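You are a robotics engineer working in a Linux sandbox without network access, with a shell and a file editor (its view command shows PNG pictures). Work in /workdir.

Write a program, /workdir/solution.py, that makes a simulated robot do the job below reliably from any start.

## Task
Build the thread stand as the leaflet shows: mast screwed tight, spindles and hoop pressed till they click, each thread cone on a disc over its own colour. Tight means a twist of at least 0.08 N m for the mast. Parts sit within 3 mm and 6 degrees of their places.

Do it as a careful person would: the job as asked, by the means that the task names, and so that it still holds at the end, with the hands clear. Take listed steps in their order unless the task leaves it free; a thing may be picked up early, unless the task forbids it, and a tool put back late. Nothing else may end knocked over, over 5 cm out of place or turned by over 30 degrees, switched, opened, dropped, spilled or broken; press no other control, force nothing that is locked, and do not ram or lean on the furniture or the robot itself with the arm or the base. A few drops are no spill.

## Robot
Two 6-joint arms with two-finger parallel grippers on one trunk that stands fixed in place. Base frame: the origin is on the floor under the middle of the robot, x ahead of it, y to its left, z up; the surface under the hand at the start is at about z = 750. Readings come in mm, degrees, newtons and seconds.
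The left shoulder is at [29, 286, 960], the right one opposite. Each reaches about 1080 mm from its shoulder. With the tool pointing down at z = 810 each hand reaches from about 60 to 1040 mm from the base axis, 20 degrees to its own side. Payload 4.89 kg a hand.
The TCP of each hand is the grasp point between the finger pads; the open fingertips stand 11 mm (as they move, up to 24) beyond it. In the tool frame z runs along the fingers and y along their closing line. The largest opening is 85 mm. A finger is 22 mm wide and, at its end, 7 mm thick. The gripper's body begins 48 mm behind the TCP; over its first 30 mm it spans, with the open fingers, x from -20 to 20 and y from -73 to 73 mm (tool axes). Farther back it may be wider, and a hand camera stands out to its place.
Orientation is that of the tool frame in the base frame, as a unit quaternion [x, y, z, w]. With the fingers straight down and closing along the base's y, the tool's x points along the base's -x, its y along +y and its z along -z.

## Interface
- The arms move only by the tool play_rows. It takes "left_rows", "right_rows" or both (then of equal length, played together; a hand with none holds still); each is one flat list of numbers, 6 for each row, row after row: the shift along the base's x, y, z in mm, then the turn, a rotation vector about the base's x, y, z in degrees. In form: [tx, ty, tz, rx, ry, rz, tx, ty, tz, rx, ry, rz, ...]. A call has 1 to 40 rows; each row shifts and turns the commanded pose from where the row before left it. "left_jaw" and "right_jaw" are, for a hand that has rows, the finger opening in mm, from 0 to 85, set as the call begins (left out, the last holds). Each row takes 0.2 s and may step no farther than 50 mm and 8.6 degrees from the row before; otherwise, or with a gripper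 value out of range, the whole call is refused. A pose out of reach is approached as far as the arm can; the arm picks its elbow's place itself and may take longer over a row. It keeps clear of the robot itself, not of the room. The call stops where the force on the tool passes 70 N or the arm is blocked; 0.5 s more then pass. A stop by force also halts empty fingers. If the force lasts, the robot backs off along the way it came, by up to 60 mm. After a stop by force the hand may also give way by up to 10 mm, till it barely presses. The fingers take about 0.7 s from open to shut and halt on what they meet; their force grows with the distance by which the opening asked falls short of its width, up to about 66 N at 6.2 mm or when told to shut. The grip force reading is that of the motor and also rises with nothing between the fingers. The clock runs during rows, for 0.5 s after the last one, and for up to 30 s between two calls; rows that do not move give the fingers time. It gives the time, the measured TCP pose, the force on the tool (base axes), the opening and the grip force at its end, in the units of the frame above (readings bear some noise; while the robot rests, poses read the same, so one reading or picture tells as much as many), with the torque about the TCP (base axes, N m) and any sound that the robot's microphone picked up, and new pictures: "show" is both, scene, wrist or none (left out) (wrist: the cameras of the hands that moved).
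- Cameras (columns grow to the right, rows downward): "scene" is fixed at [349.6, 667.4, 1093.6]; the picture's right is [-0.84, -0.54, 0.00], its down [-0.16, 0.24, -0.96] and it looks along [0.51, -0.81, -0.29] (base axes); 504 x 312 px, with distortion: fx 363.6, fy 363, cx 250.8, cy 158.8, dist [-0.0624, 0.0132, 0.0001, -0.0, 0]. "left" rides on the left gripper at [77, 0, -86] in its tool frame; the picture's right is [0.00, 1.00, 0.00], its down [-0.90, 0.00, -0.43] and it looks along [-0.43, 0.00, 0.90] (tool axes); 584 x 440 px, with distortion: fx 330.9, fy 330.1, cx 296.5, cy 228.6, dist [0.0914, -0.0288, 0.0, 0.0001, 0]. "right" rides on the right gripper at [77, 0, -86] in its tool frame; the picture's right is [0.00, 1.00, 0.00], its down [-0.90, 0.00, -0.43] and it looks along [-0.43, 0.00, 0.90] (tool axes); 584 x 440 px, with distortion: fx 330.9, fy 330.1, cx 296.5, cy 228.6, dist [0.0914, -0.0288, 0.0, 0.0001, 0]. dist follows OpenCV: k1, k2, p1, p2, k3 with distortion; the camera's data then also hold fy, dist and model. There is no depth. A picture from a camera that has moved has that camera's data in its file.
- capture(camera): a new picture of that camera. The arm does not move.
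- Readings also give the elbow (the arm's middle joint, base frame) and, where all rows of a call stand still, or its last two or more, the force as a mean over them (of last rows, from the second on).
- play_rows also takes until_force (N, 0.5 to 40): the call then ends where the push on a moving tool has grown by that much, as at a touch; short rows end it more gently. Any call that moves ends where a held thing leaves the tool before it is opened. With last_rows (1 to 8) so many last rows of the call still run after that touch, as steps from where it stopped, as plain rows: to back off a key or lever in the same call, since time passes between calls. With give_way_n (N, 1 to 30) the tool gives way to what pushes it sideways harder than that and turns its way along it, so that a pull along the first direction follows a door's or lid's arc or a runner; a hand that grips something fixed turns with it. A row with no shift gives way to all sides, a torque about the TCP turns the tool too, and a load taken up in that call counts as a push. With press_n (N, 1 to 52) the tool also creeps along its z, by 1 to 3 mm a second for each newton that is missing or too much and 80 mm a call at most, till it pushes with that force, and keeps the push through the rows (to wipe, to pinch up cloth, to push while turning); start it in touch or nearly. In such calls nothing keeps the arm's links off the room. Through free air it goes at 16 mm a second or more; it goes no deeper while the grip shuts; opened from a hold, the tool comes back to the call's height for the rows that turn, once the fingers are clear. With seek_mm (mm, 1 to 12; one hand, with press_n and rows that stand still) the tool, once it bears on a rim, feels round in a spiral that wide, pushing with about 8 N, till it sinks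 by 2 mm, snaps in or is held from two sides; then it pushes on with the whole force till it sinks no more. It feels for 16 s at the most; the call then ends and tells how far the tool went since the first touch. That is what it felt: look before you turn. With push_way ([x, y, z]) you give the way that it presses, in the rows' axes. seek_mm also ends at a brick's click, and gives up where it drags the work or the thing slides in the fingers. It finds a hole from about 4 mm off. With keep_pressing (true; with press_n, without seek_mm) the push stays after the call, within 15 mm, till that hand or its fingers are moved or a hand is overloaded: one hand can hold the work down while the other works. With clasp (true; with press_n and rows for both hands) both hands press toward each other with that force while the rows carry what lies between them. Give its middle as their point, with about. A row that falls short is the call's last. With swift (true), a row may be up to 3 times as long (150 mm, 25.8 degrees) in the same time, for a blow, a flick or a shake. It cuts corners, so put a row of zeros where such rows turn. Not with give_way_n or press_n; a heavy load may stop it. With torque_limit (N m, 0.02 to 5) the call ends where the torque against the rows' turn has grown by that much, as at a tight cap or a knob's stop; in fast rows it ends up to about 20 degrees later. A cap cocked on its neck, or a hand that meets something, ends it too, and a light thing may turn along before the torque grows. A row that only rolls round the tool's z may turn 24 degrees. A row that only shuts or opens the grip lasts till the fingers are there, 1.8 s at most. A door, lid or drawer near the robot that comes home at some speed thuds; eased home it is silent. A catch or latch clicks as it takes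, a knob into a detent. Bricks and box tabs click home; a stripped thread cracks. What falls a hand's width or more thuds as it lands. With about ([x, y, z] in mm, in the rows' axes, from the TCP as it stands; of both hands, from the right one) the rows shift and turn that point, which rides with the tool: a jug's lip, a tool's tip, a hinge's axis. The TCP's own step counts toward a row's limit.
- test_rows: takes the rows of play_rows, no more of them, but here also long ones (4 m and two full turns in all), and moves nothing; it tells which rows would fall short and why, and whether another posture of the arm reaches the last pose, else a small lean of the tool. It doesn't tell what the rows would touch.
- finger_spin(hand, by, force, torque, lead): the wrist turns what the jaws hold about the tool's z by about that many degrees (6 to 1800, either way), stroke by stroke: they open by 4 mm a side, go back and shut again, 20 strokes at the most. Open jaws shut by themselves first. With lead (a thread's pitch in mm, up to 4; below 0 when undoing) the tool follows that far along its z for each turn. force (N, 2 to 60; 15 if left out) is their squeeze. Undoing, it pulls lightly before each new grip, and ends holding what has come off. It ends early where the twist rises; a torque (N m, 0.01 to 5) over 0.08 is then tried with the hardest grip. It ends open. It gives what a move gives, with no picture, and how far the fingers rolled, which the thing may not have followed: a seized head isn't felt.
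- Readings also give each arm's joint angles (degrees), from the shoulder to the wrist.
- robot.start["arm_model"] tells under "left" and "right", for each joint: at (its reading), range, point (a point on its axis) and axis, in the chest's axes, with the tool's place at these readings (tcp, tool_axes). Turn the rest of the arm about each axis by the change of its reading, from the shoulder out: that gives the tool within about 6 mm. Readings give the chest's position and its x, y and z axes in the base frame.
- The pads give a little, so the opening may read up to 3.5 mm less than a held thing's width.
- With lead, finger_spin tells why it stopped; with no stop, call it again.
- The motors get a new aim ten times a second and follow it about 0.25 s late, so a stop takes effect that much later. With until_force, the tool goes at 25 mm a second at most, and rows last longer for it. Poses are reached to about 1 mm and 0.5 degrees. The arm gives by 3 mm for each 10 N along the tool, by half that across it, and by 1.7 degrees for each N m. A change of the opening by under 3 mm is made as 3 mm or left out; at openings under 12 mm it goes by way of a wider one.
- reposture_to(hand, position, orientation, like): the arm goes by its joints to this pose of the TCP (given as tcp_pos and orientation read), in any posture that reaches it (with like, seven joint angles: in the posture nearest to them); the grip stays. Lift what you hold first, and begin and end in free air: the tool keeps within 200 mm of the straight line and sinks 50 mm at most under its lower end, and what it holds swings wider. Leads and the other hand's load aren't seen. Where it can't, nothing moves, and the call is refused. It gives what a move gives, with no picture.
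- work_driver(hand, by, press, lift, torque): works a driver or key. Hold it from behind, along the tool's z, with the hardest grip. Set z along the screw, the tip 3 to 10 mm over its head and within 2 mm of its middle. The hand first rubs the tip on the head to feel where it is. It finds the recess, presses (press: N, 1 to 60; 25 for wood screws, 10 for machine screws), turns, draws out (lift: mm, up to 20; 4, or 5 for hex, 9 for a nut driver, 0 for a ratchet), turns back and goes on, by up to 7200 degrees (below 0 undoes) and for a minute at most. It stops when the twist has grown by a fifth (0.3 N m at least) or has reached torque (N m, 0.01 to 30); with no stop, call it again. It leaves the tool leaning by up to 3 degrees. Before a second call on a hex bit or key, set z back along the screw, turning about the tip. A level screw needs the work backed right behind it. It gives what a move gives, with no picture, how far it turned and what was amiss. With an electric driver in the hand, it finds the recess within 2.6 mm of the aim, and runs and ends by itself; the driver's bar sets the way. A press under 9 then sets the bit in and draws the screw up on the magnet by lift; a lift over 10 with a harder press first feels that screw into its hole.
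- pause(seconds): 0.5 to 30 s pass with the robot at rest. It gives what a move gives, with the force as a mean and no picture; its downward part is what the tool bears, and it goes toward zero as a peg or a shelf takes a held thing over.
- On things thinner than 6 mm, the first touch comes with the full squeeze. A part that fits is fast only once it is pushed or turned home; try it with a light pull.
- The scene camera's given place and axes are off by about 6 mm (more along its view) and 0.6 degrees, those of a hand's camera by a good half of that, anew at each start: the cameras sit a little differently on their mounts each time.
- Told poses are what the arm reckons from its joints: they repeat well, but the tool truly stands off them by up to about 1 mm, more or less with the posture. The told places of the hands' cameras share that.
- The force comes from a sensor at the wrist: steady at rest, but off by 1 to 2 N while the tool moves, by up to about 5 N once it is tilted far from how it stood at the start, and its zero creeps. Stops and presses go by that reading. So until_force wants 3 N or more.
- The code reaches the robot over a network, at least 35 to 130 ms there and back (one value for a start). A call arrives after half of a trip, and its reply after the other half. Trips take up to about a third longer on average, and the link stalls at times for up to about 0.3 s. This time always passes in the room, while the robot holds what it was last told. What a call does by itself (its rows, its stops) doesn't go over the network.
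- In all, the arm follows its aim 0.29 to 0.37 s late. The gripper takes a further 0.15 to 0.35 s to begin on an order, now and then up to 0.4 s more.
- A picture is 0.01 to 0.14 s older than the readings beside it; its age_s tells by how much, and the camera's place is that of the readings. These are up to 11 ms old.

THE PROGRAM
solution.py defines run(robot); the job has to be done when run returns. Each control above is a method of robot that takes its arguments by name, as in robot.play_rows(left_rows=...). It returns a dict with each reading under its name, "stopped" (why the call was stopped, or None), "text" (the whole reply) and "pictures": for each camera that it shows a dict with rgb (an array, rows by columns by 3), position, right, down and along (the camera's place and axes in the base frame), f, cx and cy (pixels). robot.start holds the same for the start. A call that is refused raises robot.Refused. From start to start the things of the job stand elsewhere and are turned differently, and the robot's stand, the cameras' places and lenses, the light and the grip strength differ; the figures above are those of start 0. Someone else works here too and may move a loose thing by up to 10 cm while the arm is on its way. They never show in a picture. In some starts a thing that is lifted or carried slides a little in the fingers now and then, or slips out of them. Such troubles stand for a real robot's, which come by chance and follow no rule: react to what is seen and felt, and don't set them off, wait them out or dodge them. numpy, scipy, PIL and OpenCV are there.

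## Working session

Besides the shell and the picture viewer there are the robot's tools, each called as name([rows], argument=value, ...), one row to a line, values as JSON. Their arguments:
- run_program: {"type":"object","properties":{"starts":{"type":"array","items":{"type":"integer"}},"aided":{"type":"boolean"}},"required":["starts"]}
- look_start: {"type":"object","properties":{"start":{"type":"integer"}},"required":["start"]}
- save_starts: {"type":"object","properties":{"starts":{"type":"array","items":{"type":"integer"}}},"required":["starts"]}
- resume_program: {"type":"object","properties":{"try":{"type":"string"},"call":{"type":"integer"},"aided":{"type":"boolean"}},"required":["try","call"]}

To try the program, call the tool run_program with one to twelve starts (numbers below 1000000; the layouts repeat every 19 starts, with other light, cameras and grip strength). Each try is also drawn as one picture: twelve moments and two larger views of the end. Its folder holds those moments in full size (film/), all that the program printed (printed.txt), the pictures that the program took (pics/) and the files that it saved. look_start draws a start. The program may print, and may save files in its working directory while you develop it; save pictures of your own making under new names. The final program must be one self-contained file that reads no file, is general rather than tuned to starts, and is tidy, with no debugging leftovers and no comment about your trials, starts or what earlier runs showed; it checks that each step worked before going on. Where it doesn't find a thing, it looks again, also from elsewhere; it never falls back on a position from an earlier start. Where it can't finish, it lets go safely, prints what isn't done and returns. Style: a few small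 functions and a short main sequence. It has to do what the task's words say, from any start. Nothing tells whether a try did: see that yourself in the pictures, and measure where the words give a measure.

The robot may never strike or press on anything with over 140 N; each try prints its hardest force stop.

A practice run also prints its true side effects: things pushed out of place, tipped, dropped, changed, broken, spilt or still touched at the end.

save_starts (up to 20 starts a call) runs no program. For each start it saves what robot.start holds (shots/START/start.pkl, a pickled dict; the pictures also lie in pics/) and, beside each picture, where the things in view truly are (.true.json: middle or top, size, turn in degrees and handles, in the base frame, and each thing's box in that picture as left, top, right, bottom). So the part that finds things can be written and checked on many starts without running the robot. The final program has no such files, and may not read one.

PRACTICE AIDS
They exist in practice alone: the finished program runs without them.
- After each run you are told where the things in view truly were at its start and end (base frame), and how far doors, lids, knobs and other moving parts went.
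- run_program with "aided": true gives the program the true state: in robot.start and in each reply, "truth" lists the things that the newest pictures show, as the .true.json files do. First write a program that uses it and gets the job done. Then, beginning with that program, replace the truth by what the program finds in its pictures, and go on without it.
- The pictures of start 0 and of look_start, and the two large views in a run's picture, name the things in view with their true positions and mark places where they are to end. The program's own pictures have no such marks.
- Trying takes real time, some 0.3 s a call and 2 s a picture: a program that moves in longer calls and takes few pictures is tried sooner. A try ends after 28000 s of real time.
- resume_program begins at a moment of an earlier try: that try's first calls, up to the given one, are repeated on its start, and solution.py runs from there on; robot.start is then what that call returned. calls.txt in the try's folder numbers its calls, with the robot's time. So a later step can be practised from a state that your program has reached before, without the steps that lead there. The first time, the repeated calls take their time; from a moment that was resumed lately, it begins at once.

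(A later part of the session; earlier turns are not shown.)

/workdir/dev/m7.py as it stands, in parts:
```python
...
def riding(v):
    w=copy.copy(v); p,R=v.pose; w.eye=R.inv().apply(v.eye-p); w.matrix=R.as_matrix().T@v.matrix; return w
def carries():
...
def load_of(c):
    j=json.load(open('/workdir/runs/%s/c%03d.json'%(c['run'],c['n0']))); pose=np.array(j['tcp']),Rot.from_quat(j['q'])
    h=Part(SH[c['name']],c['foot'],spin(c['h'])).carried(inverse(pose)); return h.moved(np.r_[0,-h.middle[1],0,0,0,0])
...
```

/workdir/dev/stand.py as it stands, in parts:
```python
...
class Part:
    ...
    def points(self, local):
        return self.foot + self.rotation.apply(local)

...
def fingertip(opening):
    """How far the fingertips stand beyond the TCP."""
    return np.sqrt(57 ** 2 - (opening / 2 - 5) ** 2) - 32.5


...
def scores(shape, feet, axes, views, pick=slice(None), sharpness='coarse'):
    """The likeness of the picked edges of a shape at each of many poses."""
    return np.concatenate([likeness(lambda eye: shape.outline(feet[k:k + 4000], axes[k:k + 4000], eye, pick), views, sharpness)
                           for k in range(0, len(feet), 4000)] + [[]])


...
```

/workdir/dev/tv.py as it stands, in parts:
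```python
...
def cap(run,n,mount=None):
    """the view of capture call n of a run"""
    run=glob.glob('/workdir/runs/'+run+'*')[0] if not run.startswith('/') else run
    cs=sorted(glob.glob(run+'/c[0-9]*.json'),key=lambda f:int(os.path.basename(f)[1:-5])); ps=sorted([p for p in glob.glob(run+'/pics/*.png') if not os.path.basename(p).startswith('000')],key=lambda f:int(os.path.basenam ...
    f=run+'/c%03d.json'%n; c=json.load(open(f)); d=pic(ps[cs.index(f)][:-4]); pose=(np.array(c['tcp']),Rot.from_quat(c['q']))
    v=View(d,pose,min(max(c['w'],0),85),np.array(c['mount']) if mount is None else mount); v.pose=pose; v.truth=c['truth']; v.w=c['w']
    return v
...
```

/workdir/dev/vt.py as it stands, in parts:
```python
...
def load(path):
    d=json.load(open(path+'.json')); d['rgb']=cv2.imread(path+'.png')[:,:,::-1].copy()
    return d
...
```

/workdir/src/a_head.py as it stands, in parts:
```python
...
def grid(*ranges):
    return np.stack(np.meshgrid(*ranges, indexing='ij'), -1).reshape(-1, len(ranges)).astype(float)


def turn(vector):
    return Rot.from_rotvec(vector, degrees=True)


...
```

```bash
cd /workdir; cat > dev/m8.py <<'E'
from m7 import *
def run(c,V,load):
    out={}
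    def S_(ways,sharp):
        slide,swivel,aside=ways.T; pad,turns=min(10,load.middle[2])*UP,turn(np.outer(swivel,[0,1,0]))
        feet=pad+turns.apply(load.foot-pad-np.outer(slide,load.axis))+np.outer(aside,[0,1,0]); A=turns.apply(load.axis)
        return np.array([[scores(load.shape,feet,A,[v],p,sharp) for p in load.shape.sections[:2]+[slice(None)]] for v in V],np.float16),feet-load.foot
    reach=fingertip(load.shape.width)-load.points(load.shape.height*UP)[2]
    g=grid(np.arange(-4,reach-3),np.arange(-30,30.1,.5),np.arange(-1.4,1.5,.7))
    return (g,*S_(g,sys.argv[1]))
res={}
for c in carries():
    if c['name'] in sys.argv[2:]: res[c['run'][-2:],c['n0'],c['name']]=run(c,[riding(cap(c['run'],n)) for n in c['pics'][:2]],load_of(c))
pickle.dump(res,open('/workdir/tmp/r_%s.pkl'%sys.argv[2],'wb'))
E
cat > dev/m9.py <<'E'
import pickle,sys,numpy as np
res={}
for n in sys.argv[1:]: res.update(pickle.load(open('/workdir/tmp/r_%s.pkl'%n,'rb')))
for name in sorted({k[2] for k in res}):
  for w in ((0,0,1),(1,1,2),(1,1,1)):
    G=[];E=[]
    for k,(g,S,d) in res.items():
        if k[2]!=name or k[0]=='28': continue
        s=np.tensordot(np.float32(S),np.array(w)/sum(w),(1,0))-.003*np.abs(g[:,:2]).sum(1); near=(np.abs(g[:,0])<2.1)&(np.abs(g[:,1])<1.6)
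        G+=[x.max()-x[near].max() for x in s]
        if len(s)==2: b=np.argmax(s.sum(0)); E.append((np.abs(d[b,0]),abs(d[b,2]),abs(g[b,1])))
    E=np.array(E or [[0,0,0]]); print(name,w,'gain top',np.sort(G)[::-1][:5].round(2),'of',len(G),'| x',np.sort(E[:,0])[::-1][:4].round(1),'z',np.sort(E[:,1])[::-1][:3].round(1),'sw',np.sort(E[:,2])[::-1][:3])
k=[k for k in res if k[0]=='28'][0]; g,S,d=res[k]
for w in ((0,0,1),(1,1,2),(1,1,1)):
    s=np.tensordot(np.float32(S),np.array(w)/sum(w),(1,0))[0]-.003*np.abs(g[:,:2]).sum(1); near=(np.abs(g[:,0])<2.1)&(np.abs(g[:,1])<1.6); print(w,g[np.argmax(s)],s.max(),s[near].max())
E
(dev/py dev/m8.py fine spindle & dev/py dev/m8.py fine mast cone disc hoop; wait); dev/py dev/m9.py spindle mast
```

```text
cone (0, 0, 1) gain top [0. 0. 0. 0. 0.] of 8 | x [0.6] z [0.9] sw [0.5]
cone (1, 1, 2) gain top [0. 0. 0. 0. 0.] of 8 | x [0.1] z [1.] sw [0.]
cone (1, 1, 1) gain top [0. 0. 0. 0. 0.] of 8 | x [0.1] z [1.] sw [0.]
disc (0, 0, 1) gain top [0.06 0.05 0.04 0.04 0.04] of 47 | x [1.3 0.7 0.6 0.6] z [2.1 2.  1.1] sw [6.5 3.5 3. ]
disc (1, 1, 2) gain top [0.07 0.05 0.05 0.04 0.04] of 47 | x [1.2 1.  1.  0.6] z [2.1 2.1 2.1] sw [6. 5. 5.]
disc (1, 1, 1) gain top [0.07 0.04 0.04 0.03 0.03] of 47 | x [1.1 1.  0.9 0.6] z [2.1 2.1 2.1] sw [5.5 5.  4.5]
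hoop (0, 0, 1) gain top [0.] of 1 | x [0] z [0] sw [0]
hoop (1, 1, 2) gain top [0.] of 1 | x [0] z [0] sw [0]
hoop (1, 1, 1) gain top [0.] of 1 | x [0] z [0] sw [0]
mast (0, 0, 1) gain top [0.02 0.   0.   0.   0.  ] of 20 | x [7.7 4.5 2.2 1.1] z [1.3 1.  1. ] sw [3.5 2.  1. ]
mast (1, 1, 2) gain top [0.06 0.06 0.06 0.05 0.05] of 20 | x [7.  5.7 4.5 4.5] z [1.  0.9 0.9] sw [3.  2.5 2. ]
mast (1, 1, 1) gain top [0.08 0.08 0.08 0.07 0.07] of 20 | x [7.  5.7 4.6 4.5] z [1.  0.9 0.9] sw [3.  2.5 2. ]
spindle (0, 0, 1) gain top [0.04 0.03 0.01 0.   0.  ] of 69 | x [1.4 1.4 1.4 0.7] z [2. 1. 1.] sw [1. 1. 1.]
spindle (1, 1, 2) gain top [0.08 0.02 0.02 0.01 0.  ] of 69 | x [1.4 1.4 0.7 0.7] z [1. 1. 1.] sw [1.  1.  0.5]
spindle (1, 1, 1) gain top [0.09 0.02 0.02 0.02 0.01] of 69 | x [1.4 1.4 0.7 0.7] z [1. 1. 1.] sw [1.  1.  0.5]
(0, 0, 1) [ 1.  -4.   1.4] 0.232802734375 0.1881083984375
(1, 1, 2) [5.  6.5 0.7] 0.278091552734375 0.15807147216796874
(1, 1, 1) [5.  6.5 0.7] 0.32731640625 0.1480591634114583
```

```bash
cd /workdir; wc -l src/*.py; cat src/a_head.py src/b_parts.py src/c_see.py
```

```text
   65 src/a_head.py
  136 src/b_parts.py
  130 src/c_see.py
  154 src/d_find.py
  171 src/e_arm.py
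  464 src/f_job.py
 1120 total
"""Builds the thread stand: mast, six spindles, six discs, six cones by colour, hoop.

Lengths are mm, angles degrees, forces N. Every part is a turned shape that is found by laying its
outline on the edges in the hand cameras' pictures. A pose is a pair (position, rotation).
"""
import copy
import itertools

import cv2
import numpy as np
from scipy.optimize import least_squares
from scipy.spatial.transform import Rotation as Rot

UP = np.array([0., 0., 1.])
TABLE, TRAY = 750., 758.
PLAY = 16


class Trouble(Exception):
    """A step did not work."""


def unit(v):
    return v / np.maximum(np.linalg.norm(v, axis=-1, keepdims=True), 1e-9)


def grid(*ranges):
    return np.stack(np.meshgrid(*ranges, indexing='ij'), -1).reshape(-1, len(ranges)).astype(float)


def turn(vector):
    return Rot.from_rotvec(vector, degrees=True)


def spin(heading):
    return turn(np.multiply.outer(heading, UP))


def level(heading):
    return spin(heading).apply([1, 0, 0])


def swing(axis):
    """The shortest turn that takes the vertical to an axis."""
    return Rot.from_quat([-axis[1], axis[0], 0, 1.000001 + axis[2]])


def lean(axis):
    return np.degrees(np.arccos(np.clip(axis[..., 2], -1, 1)))


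def pointing(heading, tilt=0.):
    """The fingers down, tilted forward, and then turned to a heading."""
    return spin(heading) * turn(np.multiply.outer(180. - tilt, [0, 1, 0]))


def heading_of(tool):
    q = (tool * pointing(0).inv()).as_quat(canonical=True)
    return np.degrees(2 * np.arctan2(q[..., 2], q[..., 3]))


def inverse(pose):
    return -pose[1].inv().apply(pose[0]), pose[1].inv()


# ---------------------------------------------------------------- the parts

def circle(centre, radius, count):
    """Points on a level circle, and its tangents there."""
    angles = np.arange(count) * 360 / count
    return centre + radius * level(angles), level(angles + 90)


class Shape:
    """A turned part, given by the (height, radius) corners of its profile from foot to top.

    rings are further circles that show on it; marks are edges that repeat every period degrees.
    It is gripped from its top at the height grip, from its side at the height waist. On the stand its
    foot begins to engage entry above its seat and rests, before it is screwed, pressed or let slide,
    rest above it. It stands on one of floors, and counts as seen from a likeness of match on.
    """

    def __init__(self, name, profile, rings=(), marks=(), period=10, grip=0, waist=0, entry=0, rest=0,
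                 floors=(TRAY, TABLE), match=.5):
        self.name, self.profile, self.period = name, np.array(profile, np.float32), period
        self.grip, self.waist, self.entry, self.rest, self.floors, self.match = grip, waist, entry, rest, floors, match
        self.height, self.radius = float(profile[-1][0]), float(max(r for _, r in [*profile, *rings]))
        self.width = 2 * np.interp(grip, *self.profile.T)
        self.marks = [np.vstack(arrays) for arrays in zip(*marks, (np.zeros((0, 3)),) * 2)]
        edges = []
        for z, r in [*profile, *rings]:
            count = int(np.clip(r, 16, 48))
            edges += [(z, r, (k + .5) * 2 * np.pi / count, 0, 0) for k in range(count)]
        for (z0, r0), (z1, r1) in zip(profile, profile[1:]):
            count = int((z1 - z0) / 4)
            edges += [(z0 + (z1 - z0) * t, r0 + (r1 - r0) * t, 0, side, (r1 - r0) / (z1 - z0))
                      for t in (np.arange(count) + .5) / max(count, 1) for side in (-1, 1)]
        self.edges = np.array(edges, np.float32)
        low, side = self.edges[:, 0] < self.height / 2, self.edges[:, 3]
        self.sections = [low & (side == 0), ~low & (side == 0), side < 0, side > 0]
        walls = [(z, np.interp(z, *self.profile.T)) for z in np.arange(self.height - 10, 0, -10)]
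        self.cloud = np.vstack([circle(z * UP, r, int(np.clip(r * .7, 6, 40)))[0] for z, r in [*profile, *rings, *walls]])

    def outline(self, foot, axis, eye, pick=slice(None)):
        """Edge points and tangents as seen from eye, and which are in sight, for many poses at once."""
        z, r, angle, side, slope = self.edges[pick].T
        foot, axis = np.float32(foot), np.float32(axis)
        to_eye = np.float32(eye) - foot
        high = (to_eye * axis).sum(-1, keepdims=True)
        far = np.linalg.norm(to_eye - high * axis, axis=-1, keepdims=True)
        u = unit(to_eye - high * axis)
        frame = np.stack([u, np.cross(axis, u), axis], -2)
        graze = (r + slope * (high - z)) / np.maximum(far, 1e-3)
        angle = angle + side * np.arccos(np.clip(graze, -1, 1))
        cos, sin, ring = np.cos(angle), np.sin(angle), 1 - side * side
        points = np.stack([r * cos, r * sin, z + 0 * cos], -1)
        tangents = np.stack([slope * cos - ring * sin, slope * sin + ring * cos, side * side + 0 * cos], -1)
        seen = (ring > 0) | (np.abs(graze) < 1)
        ray = unit(np.stack([far, 0 * far, high], -1) - points)
        for step in (1.5, 5, 12, 25, 50):
            x, y, h = np.moveaxis(points + step * ray, -1, 0)
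            seen &= np.hypot(x, y) > np.interp(h, *self.profile.T, left=0, right=0) - .2
        return foot[..., None, :] + points @ frame, tangents @ frame, seen


PLATE = 14.5
SOCKETS = 64 * level(60. * np.arange(6))
PATCHES = [circle(69 * way + PLATE * UP, 26, 40) for way in unit(SOCKETS)]
SPOKES = [(np.outer(np.arange(18, 60, 4), level(a)) + side * level(a + 90) + 4.2 * UP, np.tile(level(a), (11, 1)))
          for a in (0, 120, 240) for side in (-1.8, 1.8)]

BASE = Shape('base', [(0, 100), (PLATE, 100), (PLATE + .1, 12), (28, 12)], marks=PATCHES, period=60, grip=28, match=.3)
MAST = Shape('mast', [(0, 7.8), (170, 7.8), (170.1, 4), (179.5, 4), (181, 2.7)],
             grip=126, waist=80, entry=8, rest=8, floors=(TRAY,), match=.33)
SPINDLE = Shape('spindle', [(0, 4), (10.9, 4), (11, 9), (14.3, 9), (14.4, 3.9), (97.5, 3.9), (102, 2)],
                grip=76, waist=34, entry=11, rest=6, floors=(TRAY + 4,), match=.25)
DISC = Shape('disc', [(0, 21), (10, 21)], [(10, 4.8)], grip=6, entry=87, rest=25, match=.55)
CONE = Shape('cone', [(0, 21), (6, 21), (6.1, 17.7), (58, 16.8), (61, 10), (69, 10)], [(69, 4.7)],
             grip=52, waist=18, entry=77, match=.42)
HOOP = Shape('hoop', [(0, 12), (25, 12)], [(4.2, 62.2), (4.2, 65.4)], marks=SPOKES, period=120,
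             grip=20, entry=12, rest=1.5, match=.45)


class Part:
    """A shape at a pose, which is that of the middle of its foot. A cone has its patch's number as colour."""

    def __init__(self, shape, foot, rotation=Rot.identity(), colour=None):
        self.shape, self.foot, self.rotation, self.colour = shape, np.array(foot, float), rotation, colour
        self.pose, self.axis = (self.foot, rotation), rotation.apply(UP)
        self.middle = self.foot + self.axis * shape.height / 2

    def points(self, local):
        return self.foot + self.rotation.apply(local)

    def carried(self, pose):
        """The part, given in the axes of that pose, in the outer axes."""
        return Part(self.shape, pose[0] + pose[1].apply(self.foot), pose[1] * self.rotation, self.colour)

    def moved(self, change):
        """Shifted by change[:3] and turned about its middle by change[3:]."""
        foot = self.middle + change[:3] + turn(change[3:]).apply(self.foot - self.middle)
        return Part(self.shape, foot, turn(change[3:]) * self.rotation, self.colour)

    def raised(self, height):
        return self.moved(np.r_[height * UP, 0, 0, 0])

    def turned(self, angle):
        return self.moved(np.r_[0, 0, 0, angle * self.axis])

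    def marks(self):
        points, tangents = self.shape.marks
        return self.points(points), self.rotation.apply(tangents), np.ones(len(points), bool)

    def outline(self, eye):
        return [np.concatenate(pair) for pair in zip(self.shape.outline(self.foot, self.axis, eye), self.marks())]

    def cloud(self):
        return self.points(self.shape.cloud)


def hand_boxes(opening):
    """The gripper as boxes in the tool frame, each as (lowest corner, highest corner), fingers first."""
    y, tip = opening / 2, fingertip(opening)
    finger = [((-11, y, tip - 12), (11, y + 9, tip)), ((-11, y, tip - 38), (11, y + 14, tip - 12)),
              ((-19, y + 3, tip - 58), (19, y + 31, tip - 38)), ((-19, y + 3, -62), (19, 48 + y * .6, tip - 58))]
    fingers = [box for a, b in finger for box in ((a, b), ((a[0], -b[1], a[2]), (b[0], -a[1], b[2])))]
    body = [((-20, -61 - y * .28, -100), (20, 61 + y * .28, -48)), ((-38, -27, -190), (38, 27, -78)),
            ((-27, -38, -190), (27, 38, -78)), ((-54, -18, -118), (-30, 18, -81)), ((38, -14, -112), (97, 14, -80))]
    return np.array(fingers + body, float)


def lattice(boxes, count=2):
    """Points throughout boxes; with a count of 2 their corners."""
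    return np.vstack([grid(*np.linspace(*box, count).T) for box in boxes])


def fingertip(opening):
    """How far the fingertips stand beyond the TCP."""
    return np.sqrt(57 ** 2 - (opening / 2 - 5) ** 2) - 32.5


# ---------------------------------------------------------------- seeing

class View:
    """A hand camera's picture, with its edge directions and with the fingers masked out."""

    def __init__(self, picture, pose, opening, mount):
        self.picture, self.pose = picture, pose
        self.lens = np.array([[picture['f'], 0, picture['cx']], [0, picture['fy'], picture['cy']], [0, 0, 1]])
        raw = np.dstack([picture['rgb'], np.full(picture['rgb'].shape[:2], 255, np.uint8)])
        raw = cv2.undistort(raw, self.lens, np.array(picture['dist']))
        self.image = cv2.GaussianBlur(np.float32(raw[..., :3]), (0, 0), .7)
        self.image *= 120 / np.percentile(self.image, 70)
        self.free = np.float32(cv2.erode(raw[..., 3], np.ones((5, 5))) > 250)
        self.remount(mount)
        for box in hand_boxes(opening)[:8]:
            self.hide(pose[0] + pose[1].apply(lattice([box])))
        gx, gy = (cv2.Sobel(self.image, -1, k, 1 - k) / 8 for k in (1, 0))
        power = (gx * gx + gy * gy).sum(2)
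        noise = 3 * np.median(power) + 2
        grain = np.dstack([(gy * gy - gx * gx).sum(2), -2 * (gx * gy).sum(2)]) / (power + noise)[..., None]
        self.fine, self.coarse = (cv2.GaussianBlur(np.float32(grain), (0, 0), blur) for blur in (.5, 1.6))

    def remount(self, mount):
        """Corrects the camera's told place by a shift and a turn in its own axes."""
        axes = Rot.from_matrix([self.picture[k] for k in ('right', 'down', 'along')])
        self.eye = self.picture['position'] + axes.inv().apply(mount[:3])
        self.matrix = (self.lens @ (turn(mount[3:]) * axes).as_matrix()).T

    def riding(self):
        """The same view in the axes of the tool."""
        view = copy.copy(self)
        view.eye, view.matrix = self.pose[1].inv().apply(self.eye - self.pose[0]), self.pose[1].as_matrix().T @ self.matrix
        return view

    def project(self, points):
        q = (points - self.eye.astype(points.dtype)) @ self.matrix.astype(points.dtype)
        return q[..., :2] / np.maximum(q[..., 2:], 5)

    def sample(self, image, uv):
        values = cv2.remap(image, np.float32(uv).reshape(len(uv), -1, 2), None, cv2.INTER_LINEAR)
        return values.reshape(uv.shape[:-1] + image.shape[2:])

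    def hide(self, points):
        hull = cv2.convexHull(np.int32(np.round(self.project(points))))
        cv2.fillConvexPoly(self.free, hull, 0)
        cv2.polylines(self.free, [hull], True, 0, 4)

    def signs(self, colour):
        """Where the picture has about this colour or, with none given, where it has edges."""
        if colour is None:
            return np.float32(cv2.blur(np.linalg.norm(self.fine, axis=2), (9, 9)) > .3)
        return cv2.dilate(np.float32(np.linalg.norm(tint(self.image) - tint(colour), axis=2) < .16), np.ones((5, 5)))


def tint(colour):
    """A colour without its brightness."""
    return unit(np.asarray(colour) + 10.)


def colour_at(points, views):
    """The median colour over the last but one axis of points and over the views that show them."""
    colours = [np.where(view.sample(view.free, uv)[..., None] > .9, view.sample(view.image, uv), np.nan)
               for view in views for uv in [view.project(points)]]
    return np.ma.median(np.ma.masked_invalid(np.concatenate(colours, -2)), -2).filled(255)


def likeness(outline, views, sharpness='fine'):
    """How well the pictures' edges run along outline(eye): 1 at best, about 0 by chance."""
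    total = weight = 0
    for view in views:
        points, tangents, seen = outline(view.eye)
        uv = view.project(points)
        du, dv = np.moveaxis(view.project(points + tangents) - uv, -1, 0)
        grain, free = view.sample(getattr(view, sharpness), uv), view.sample(view.free, uv)
        length = np.hypot(du, dv) + 1e-6
        total += (seen * free * (grain[..., 0] * (du * du - dv * dv) + grain[..., 1] * 2 * du * dv) / length).sum(-1)
        weight += (seen * (.15 + .85 * free) * length).sum(-1)
    return total / (weight + 1e-6)


def nearest_edges(view, points, tangents, seen, reach):
    """For each outline point the edge pixel across it, the direction across and a weight."""
    uv = view.project(points)
    along = unit(view.project(points + tangents) - uv)
    across = along[:, ::-1] * [1, -1]
    steps = np.arange(-reach - 1, reach + 1.01, .5)
    line = uv[:, None] + steps[:, None] * across[:, None]
    profile = sum(view.sample(view.image, line + k * along[:, None]) for k in (-1.2, 0, 1.2)) / 3
    slope = np.linalg.norm(profile[:, 2:] - profile[:, :-2], axis=2)
    before, here, after = slope[:, :-2], slope[:, 1:-1], slope[:, 2:]
    peak = (here >= before) & (here >= after)
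    best = np.arange(len(uv)), np.argmax(here * peak * np.exp(-(steps[2:-2] / reach) ** 2), 1)
    a, b, c = before[best], here[best], after[best]
    offset = steps[2:-2][best[1]] + .25 * np.clip((a - c) / np.minimum(a - 2 * b + c, -1e-6), -1, 1)
    weight = seen * view.sample(view.free, uv) * peak[best] * np.clip((b - 1.5) / 5, 0, 1)
    return uv + offset[:, None] * across, across, weight


def fit_edges(outline, views, ways, reaches):
    """The change, made up of the rows of ways, that lays outline(change, view) on the pictures' edges."""
    x = np.zeros(len(ways))
    for reach in reaches:
        edges = [nearest_edges(view, *outline(x @ ways, view), reach) for view in views]

        def misses(x):
            points = [outline(x @ ways, view)[0] for view in views]
            return np.concatenate([((view.project(p) - uv) * across).sum(1) * weight
                                   for view, p, (uv, across, weight) in zip(views, points, edges)] + [x])

        def slopes(x):
            here = misses(x)
            return np.transpose([(misses(x + step) - here) / .05 for step in np.eye(len(x)) * .05])

        x = least_squares(misses, x, slopes, loss='soft_l1', f_scale=reach / 8, max_nfev=4).x
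    return x @ ways


def freedom(*spreads):
    """Ways to move: how far a part is expected to shift along and turn about x, y and z."""
    return np.diag(spreads)[np.flatnonzero(spreads)]


def refine(part, views, ways, reaches=(4, 2.5, 1.5)):
    return part.moved(fit_edges(lambda change, view: part.moved(change).outline(view.eye), views, ways, reaches))


def is_seen(part, views, share=1.):
    return likeness(part.outline, views) > share * part.shape.match
```

```bash
cd /workdir; cat src/d_find.py src/e_arm.py
```

```text
# ---------------------------------------------------------------- finding

def scores(shape, feet, axes, views, pick=slice(None), sharpness='coarse'):
    """The likeness of the picked edges of a shape at each of many poses."""
    return np.concatenate([likeness(lambda eye: shape.outline(feet[k:k + 4000], axes[k:k + 4000], eye, pick), views, sharpness)
                           for k in range(0, len(feet), 4000)] + [[]])


def section_scores(shape, feet, axes, views, sharpness='fine'):
    """The likeness of foot, top, left side and right side."""
    return np.array([scores(shape, feet, axes, views, section, sharpness) for section in shape.sections])


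def best_poses(shape, feet, axes, views, count):
    """The parts that match best among these poses, no two of them at the same place."""
    for stride, keep in ((5, 4000), (1, 1500)):
        order = np.argsort(-scores(shape, feet, axes, views, slice(None, None, stride)))[:keep]
        feet, axes = feet[order], axes[order]
    found = []
    while len(feet) and len(found) < count:
        found.append(Part(shape, feet[0], swing(axes[0])))
        others = np.linalg.norm(feet + axes * shape.height / 2 - found[-1].middle, axis=1) > 15
        feet, axes = feet[others], axes[others]
    return found


def orient(part, views):
    """The part turned about its axis so that its marks match."""
    if len(part.shape.marks[0]) == 0:
        return part
    angles = np.arange(-part.shape.period / 2, part.shape.period / 2, 2)
    return max(map(part.turned, angles), key=lambda p: likeness(lambda eye: p.marks(), views, 'coarse'))


def directions(leans, step):
    return np.vstack([spin(np.linspace(0, 360, int(360 * np.sin(np.radians(a)) / step) + 1, endpoint=False))
                      .apply(turn([0, a, 0]).apply(UP)) for a in leans])


def resting_poses(shape, spots, floors, axes, signs=()):
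    """Poses in which the shape rests on a floor; with signs, as (view, map), only where most of them show one."""
    heights, radii = shape.profile.T
    rises = np.max((shape.height / 2 - heights) * axes[:, 2:] + radii * np.hypot(*axes[:, :2].T)[:, None], 1).round(1)
    feet, turned = [], []
    for floor, rise in itertools.product(floors, np.unique(rises)):
        middles = np.c_[spots, np.full(len(spots), floor + rise)]
        if signs:
            middles = middles[sum(view.sample(view.free * (2 * sign - 1), view.project(middles)) for view, sign in signs) > .5]
        for axis in axes[rises == rise]:
            feet.append(np.float32(middles - axis * shape.height / 2))
            turned.append(np.tile(np.float32(axis), (len(middles), 1)))
    return np.vstack(feet), np.vstack(turned)


def spots_round(centre, radius, step=3):
    spots = grid(*[np.arange(-radius, radius + 1, step)] * 2)
    return centre[:2] + spots[np.hypot(*spots.T) <= radius]


def find_base(view, like=Rot.identity()):
    """The base, wherever it stands in one picture and turned nearest to like, or None."""
    poses = resting_poses(BASE, spots_round(np.array([750, 0]), 340, 4), [TABLE], UP[None])
    bases = [orient(Part(BASE, plate.foot, like), [view]) for plate in best_poses(BASE, *poses, [view], 4)]
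    bases = [refine(base, [view], freedom(5, 5, 3, 0, 0, 3), (6, 3, 2)) for base in bases]
    base = max(bases, key=lambda base: likeness(base.outline, [view]))
    return base if is_seen(base, [view]) else None


def calibrate(base, views):
    """The base and the camera's true place on its mount, fitted together to views from all round."""
    def outline(change, view):
        view.remount(change[6:])
        return base.moved(change[:6]).outline(view.eye)

    base = Part(BASE, [*base.foot[:2], TABLE], base.rotation)
    change = fit_edges(outline, views, freedom(10, 10, .5, 0, 0, 5, 8, 8, 12, 1, 1, 1), (9, 6, 3, 2, 1.5))
    for view in views:
        view.remount(change[6:])
    return base.moved(change[:6]), change[6:]


def patch_colours(base, views):
    spots = np.stack([circle(69 * way + PLATE * UP, 21, 12)[0] for way in unit(SOCKETS)])
    return colour_at(base.points(spots.reshape(-1, 3)).reshape(spots.shape), views)


def cone_colour(cone, views, colours):
    """The number of the patch that has the colour of this cone's thread."""
    thread = cone.points(np.vstack([circle(z * UP, 10, 6)[0] for z in (25, 35, 45)]))
    return int(np.argmin(np.linalg.norm(tint(colours) - tint(colour_at(thread, views)), axis=1)))


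def overlap(a, b):
    """Whether two fitted parts claim the same room."""
    spines = [p.points(np.outer(np.linspace(.1, .9, 12) * p.shape.height, UP)) for p in (a, b)]
    gap = np.linalg.norm(spines[0][:, None] - spines[1], axis=2).min()
    return gap < max(.38 * (a.shape.width + b.shape.width), 7)


def settle(part, views):
    """The part fitted to the views: upright on a floor, unless it matches clearly better when tipped."""
    shape = part.shape
    if shape in (DISC, HOOP) and part.foot[2] < TRAY + 5:
        poses = resting_poses(shape, spots_round(part.middle, 6, 1.5), shape.floors, directions((0, 5, 10, 16, 22), 6))
        part = best_poses(shape, *poses, views, 1)[0]
    tipped = refine(orient(part, views), views, freedom(3, 3, 1.5, 8, 8, 3 * (shape is HOOP)))
    floor = min(shape.floors, key=lambda floor: abs(floor - tipped.foot[2]))
    upright = Part(shape, [*tipped.middle[:2], floor], swing(tipped.axis).inv() * tipped.rotation)
    upright = refine(upright, views, freedom(2, 2, 0, 0, 0, 0), (2, 1.5))
    is_tipped = lean(tipped.axis) > 3 or abs(floor - tipped.foot[2]) > 5
    return tipped if is_tipped and likeness(tipped.outline, views) > likeness(upright.outline, views) + .04 else upright


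def detect(shape, views, poses, count, known):
    """Up to count parts near the given poses that the pictures bear out and that are none of those known."""
    parts = [settle(part, views) for part in best_poses(shape, *poses, views, 2 * count + 4)]
    found = []
    for part in sorted(parts, key=lambda part: -likeness(part.outline, views)):
        if len(found) < count and is_seen(part, views) and not any(overlap(part, other) for other in found + known):
            found.append(part)
    return found


def find_parts(shape, views, centre, count, known, colours):
    """Up to count parts of a shape round a place: first those that stand, then those that lean or lie."""
    spots = spots_round(centre, 230)
    found = detect(shape, views, resting_poses(shape, spots, shape.floors, UP[None]), count, known)
    axes = {CONE: directions((20, 35, 50, 65, 80, 93), 14), DISC: directions((0, 15, 30, 50), 15), HOOP: directions((7, 14), 6)}
    for colour in range(6) if shape is CONE else [None]:
        taken = [cone_colour(part, views, colours) for part in found if shape is CONE] + [part.colour for part in known]
        if len(found) < count and (colour is None or colour not in taken):
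            signs = [(view, view.signs(None if colour is None else colours[colour])) for view in views]
            poses = resting_poses(shape, spots, (TABLE, TRAY, TABLE + PLATE), axes.get(shape, directions((90,), 5)), signs)
            found += detect(shape, views, poses, count - len(found) if colour is None else 1, found + known)
    for cone in found if shape is CONE else []:
        cone.colour = cone_colour(cone, views, colours)
    return found


def fit_load(load, views):
    """The load as views in the tool's axes show it, slid and swivelled between the pads, and how much better that matches."""
    def best_of(ways, sharpness):
        slide, swivel, aside = ways.T
        pad, turns = min(10, load.middle[2]) * UP, turn(np.outer(swivel, [0, 1, 0]))
        feet = pad + turns.apply(load.foot - pad - np.outer(slide, load.axis)) + np.outer(aside, [0, 1, 0])
        score = section_scores(load.shape, feet, turns.apply(load.axis), views, sharpness).mean(0) - .002 * np.abs(ways).sum(1)
        k = np.argmax(score)
        return score[k], ways[k], Part(load.shape, feet[k], turns[k] * load.rotation, load.colour)

    reach = fingertip(load.shape.width) - load.points(load.shape.height * UP)[2]
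    near = grid(np.arange(-1.5, 1.6, .5), np.arange(-1.25, 1.3, .25), np.arange(-1.5, 1.6, .5))
    rough = best_of(grid(np.arange(-6, reach - 3), np.arange(-36, 37), [-1, 0, 1]), 'coarse')[1]
    score, _, fitted = best_of(rough + near, 'fine')
    return fitted, score - best_of(near, 'fine')[0]
# ---------------------------------------------------------------- moving

def between(start, end, step):
    """Poses in steps from start (left out) to end; the hand turns by way of heading 0, as its wrist must."""
    headings = [heading_of(pose[1]) for pose in (start, end)]
    leans = [(pose[1] * pointing(h).inv()).as_rotvec(degrees=True) for pose, h in zip((start, end), headings)]
    angle = abs(headings[1] - headings[0]) + np.linalg.norm(leans[1] - leans[0])
    count = int(max(np.linalg.norm(end[0] - start[0]) / step, angle / 8)) + 1
    places, tipped, turned = (np.linspace(a, b, count + 1)[1:] for a, b in ((start[0], end[0]), leans, headings))
    return places, turn(tipped) * pointing(turned)


def raised(pose, height):
    return pose[0] + height * UP, pose[1]


def backed(pose, distance):
    return pose[0] - distance * pose[1].apply(UP), pose[1]


class Arm:
    """One arm with its hand and camera. load is the part that it holds, in the tool frame, and origin where it took that."""

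    def __init__(self, robot, side):
        self.robot, self.side, self.reply = robot, side, robot.start
        self.sign = 1 if side == 'left' else -1
        self.shoulder = np.add(robot.start['chest position'], robot.start['arm_model'][side]['point'][0])
        self.mount, self.colours, self.load, self.origin, self.clicked = np.zeros(6), None, None, None, False

    def read(self, name):
        return np.array(self.reply[f'{self.side}_{name}'])

    @property
    def pose(self):
        return self.read('tcp_pos'), Rot.from_quat(self.read('orientation'))

    @property
    def opening(self):
        return float(np.clip(self.read('grip_width'), 0, 85))

    @property
    def held(self):
        return self.load.carried(self.pose)

    def cloud(self):
        return self.pose[0] + self.pose[1].apply(lattice(hand_boxes(self.opening), 4))

    def look(self):
        picture = self.robot.capture(camera=self.side)['pictures'][self.side]
        return View(picture, self.pose, self.opening, self.mount)

    def play(self, rows, jaw=None, **options):
        """Plays rows and tells why they were stopped, if they were."""
        options[f'{self.side}_rows'] = np.ravel(rows).tolist()
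        if jaw is not None:
            options[f'{self.side}_jaw'] = float(np.clip(jaw, 0, 85))
        self.reply = self.robot.play_rows(**options)
        self.clicked |= 'heard: snap' in self.reply['text']
        if self.load and self.opening < self.load.shape.width - 5:
            name, self.load = self.load.shape.name, None
            raise Trouble(f'the {name} slipped out of the fingers')
        return self.reply['stopped']

    def jaw(self, opening):
        self.play(np.zeros((6, 6)), opening)

    def follow(self, poses, step=35, jaw=None, **options):
        """Goes straight from pose to pose, with a halt at each; tells why it was stopped, if it was."""
        rows, last = [], self.pose
        for pose in poses:
            for place, tool in zip(*between(last, pose, step)):
                rows.append(np.r_[place - last[0], (tool * last[1].inv()).as_rotvec(degrees=True)])
                last = place, tool
            rows += [np.zeros(6)] * 2
        for k in range(0, len(rows), 40):
            stopped = self.play(rows[k:k + 40], jaw, **options)
            if stopped:
                return stopped

    def move(self, *poses, **options):
        stopped = self.follow(poses, **options)
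        if stopped or np.linalg.norm(self.pose[0] - poses[-1][0]) > 25:
            raise Trouble(f'the {self.side} hand did not get to its place: {stopped}')

    def feel(self, pose, step=4.5, force=5):
        """Goes slowly to a pose; True if it touched something on the way."""
        return bool(self.follow([pose], step, until_force=force))

    def wrist(self, places, tools):
        """The middles of the three wrist joints for these poses."""
        fingers = tools.apply(UP)
        last = places - 242 * fingers
        x, y = np.moveaxis(last - self.shoulder, -1, 0)[:2]
        across = level(np.degrees(np.arctan2(y, x) + self.sign * np.arcsin(127 / np.hypot(x, y))) + 90)
        middle = last - 100 * unit(np.cross(fingers, across))
        return np.stack([middle + self.sign * 127 * across, middle, last], -2)

    def reaches(self, places, tools):
        stretch = np.linalg.norm(self.wrist(places, tools)[..., 0, :] - self.shoulder, axis=-1)
        return (stretch < 803) & (np.abs(heading_of(tools)) < 146) & (lean(-tools.apply(UP)) < 62)

    def within_reach(self, pose):
        """The pose, drawn toward the shoulder as far as need be."""
        way = unit((self.shoulder - pose[0]) * [1, 1, 0])
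        return next((p for k in range(0, 400, 5) for p in [(pose[0] + k * way, pose[1])] if self.reaches(*p)), pose)

    def room(self, places, tools, opening, cloud, load=None):
        """For each pose the least distance of hand, wrist and load from the cloud's points and from the table."""
        cloud = cloud[np.linalg.norm(cloud - places[:, None], axis=2).min(0) < 400]
        cloud = np.vstack([cloud, np.zeros(3)])
        local = np.float32((cloud - places[:, None]) @ tools.as_matrix())
        boxes, wrist = np.float32(hand_boxes(opening)), self.wrist(places, tools)
        gaps = [np.linalg.norm(local - np.clip(local, *box), axis=2) for box in boxes]
        gaps += [np.linalg.norm(cloud - wrist[:, k, None], axis=2) - 70 for k in range(3)]
        gaps += [places[:, 2:] + tools.as_matrix()[:, 2] @ lattice(boxes[4:]).T - TRAY,
                 wrist[..., 2] - 70 - TRAY]
        if load:
            x, y, z = np.moveaxis((local - load.foot) @ load.rotation.as_matrix(), -1, 0)
            gaps.append(np.max([np.hypot(x, y) - load.shape.radius, -z, z - load.shape.height], 0))
        return np.hstack(gaps).min(1)

    def travel(self, goal, cloud, jaw=None):
        """Goes up, across and down to a pose, on the shortest of some ways that has room."""
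        start, best = self.pose, (-np.inf, None)
        top = max(start[0][2], goal[0][2])
        aside = np.cross(unit((goal[0] - start[0]) * [1, 1, 0]), UP)
        for rise, bend in sorted(grid([0, 30, 60, 100, 150], [0, 60, -60, 120, -120]), key=lambda w: w[0] + abs(w[1])):
            way = [self.within_reach(raised(pose, top + rise - pose[0][2])) for pose in (start, goal)]
            if bend:
                places, tools = between(*way, 5)
                way.insert(1, (places[len(places) * 2 // 3] + bend * aside, tools[len(places) * 2 // 3]))
            legs = [between(a, b, 12) for a, b in zip(way, way[1:])]
            path = np.vstack([leg[0] for leg in legs]), Rot.concatenate([leg[1] for leg in legs])
            room = self.room(*path, max(jaw or 0, self.opening), cloud, self.load).min() - 100 * (not self.reaches(*path).all())
            best = max(best, (room, way), key=lambda option: option[0])
            if room > 12:
                break
        if best[0] < 2:
            raise Trouble(f'there is no free way for the {self.side} hand')
        way = [b for a, b in zip([start] + best[1], best[1]) if b is not best[1][0] or np.linalg.norm(a[0] - b[0]) > 1]
        self.move(*way, *([goal] if np.linalg.norm(way[-1][0] - goal[0]) > .1 else []), jaw=jaw)

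    def relax(self, unloaded):
        """Gives way till the hand feels no more force than it did in free air."""
        for _ in range(4):
            force = self.read('ft_force') - unloaded
            if np.linalg.norm(force) < 6:
                return
            self.play([np.r_[force * [.15, .15, .35], 0, 0, 0], np.zeros(6), np.zeros(6)])

    def press(self, force, **options):
        """Presses straight down till the force is reached, and eases off again."""
        unloaded = self.read('ft_force')
        self.play(np.zeros((16, 6)), press_n=force, push_way=[0, 0, -1], **options)
        report = self.reply['text']
        self.relax(unloaded)
        return report

    def grip(self, held):
        """Shuts the fingers on a part, which they centre."""
        shape = held.shape
        self.jaw(0 if shape.width < 20 else shape.width - 10)
        if not -4 < self.opening - shape.width < 3:
            raise Trouble(f'the fingers did not get hold of the {shape.name}')
        self.load, self.origin = held.moved(np.r_[0, -held.middle[1], 0, 0, 0, 0]), self.pose

    def let_go(self, back=70):
        """Opens the fingers and draws them away."""
        opening, self.load = (self.load.shape.width if self.load else self.opening) + PLAY, None
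        self.jaw(opening)
        self.move(self.within_reach(backed(self.pose, back)), step=20)
```

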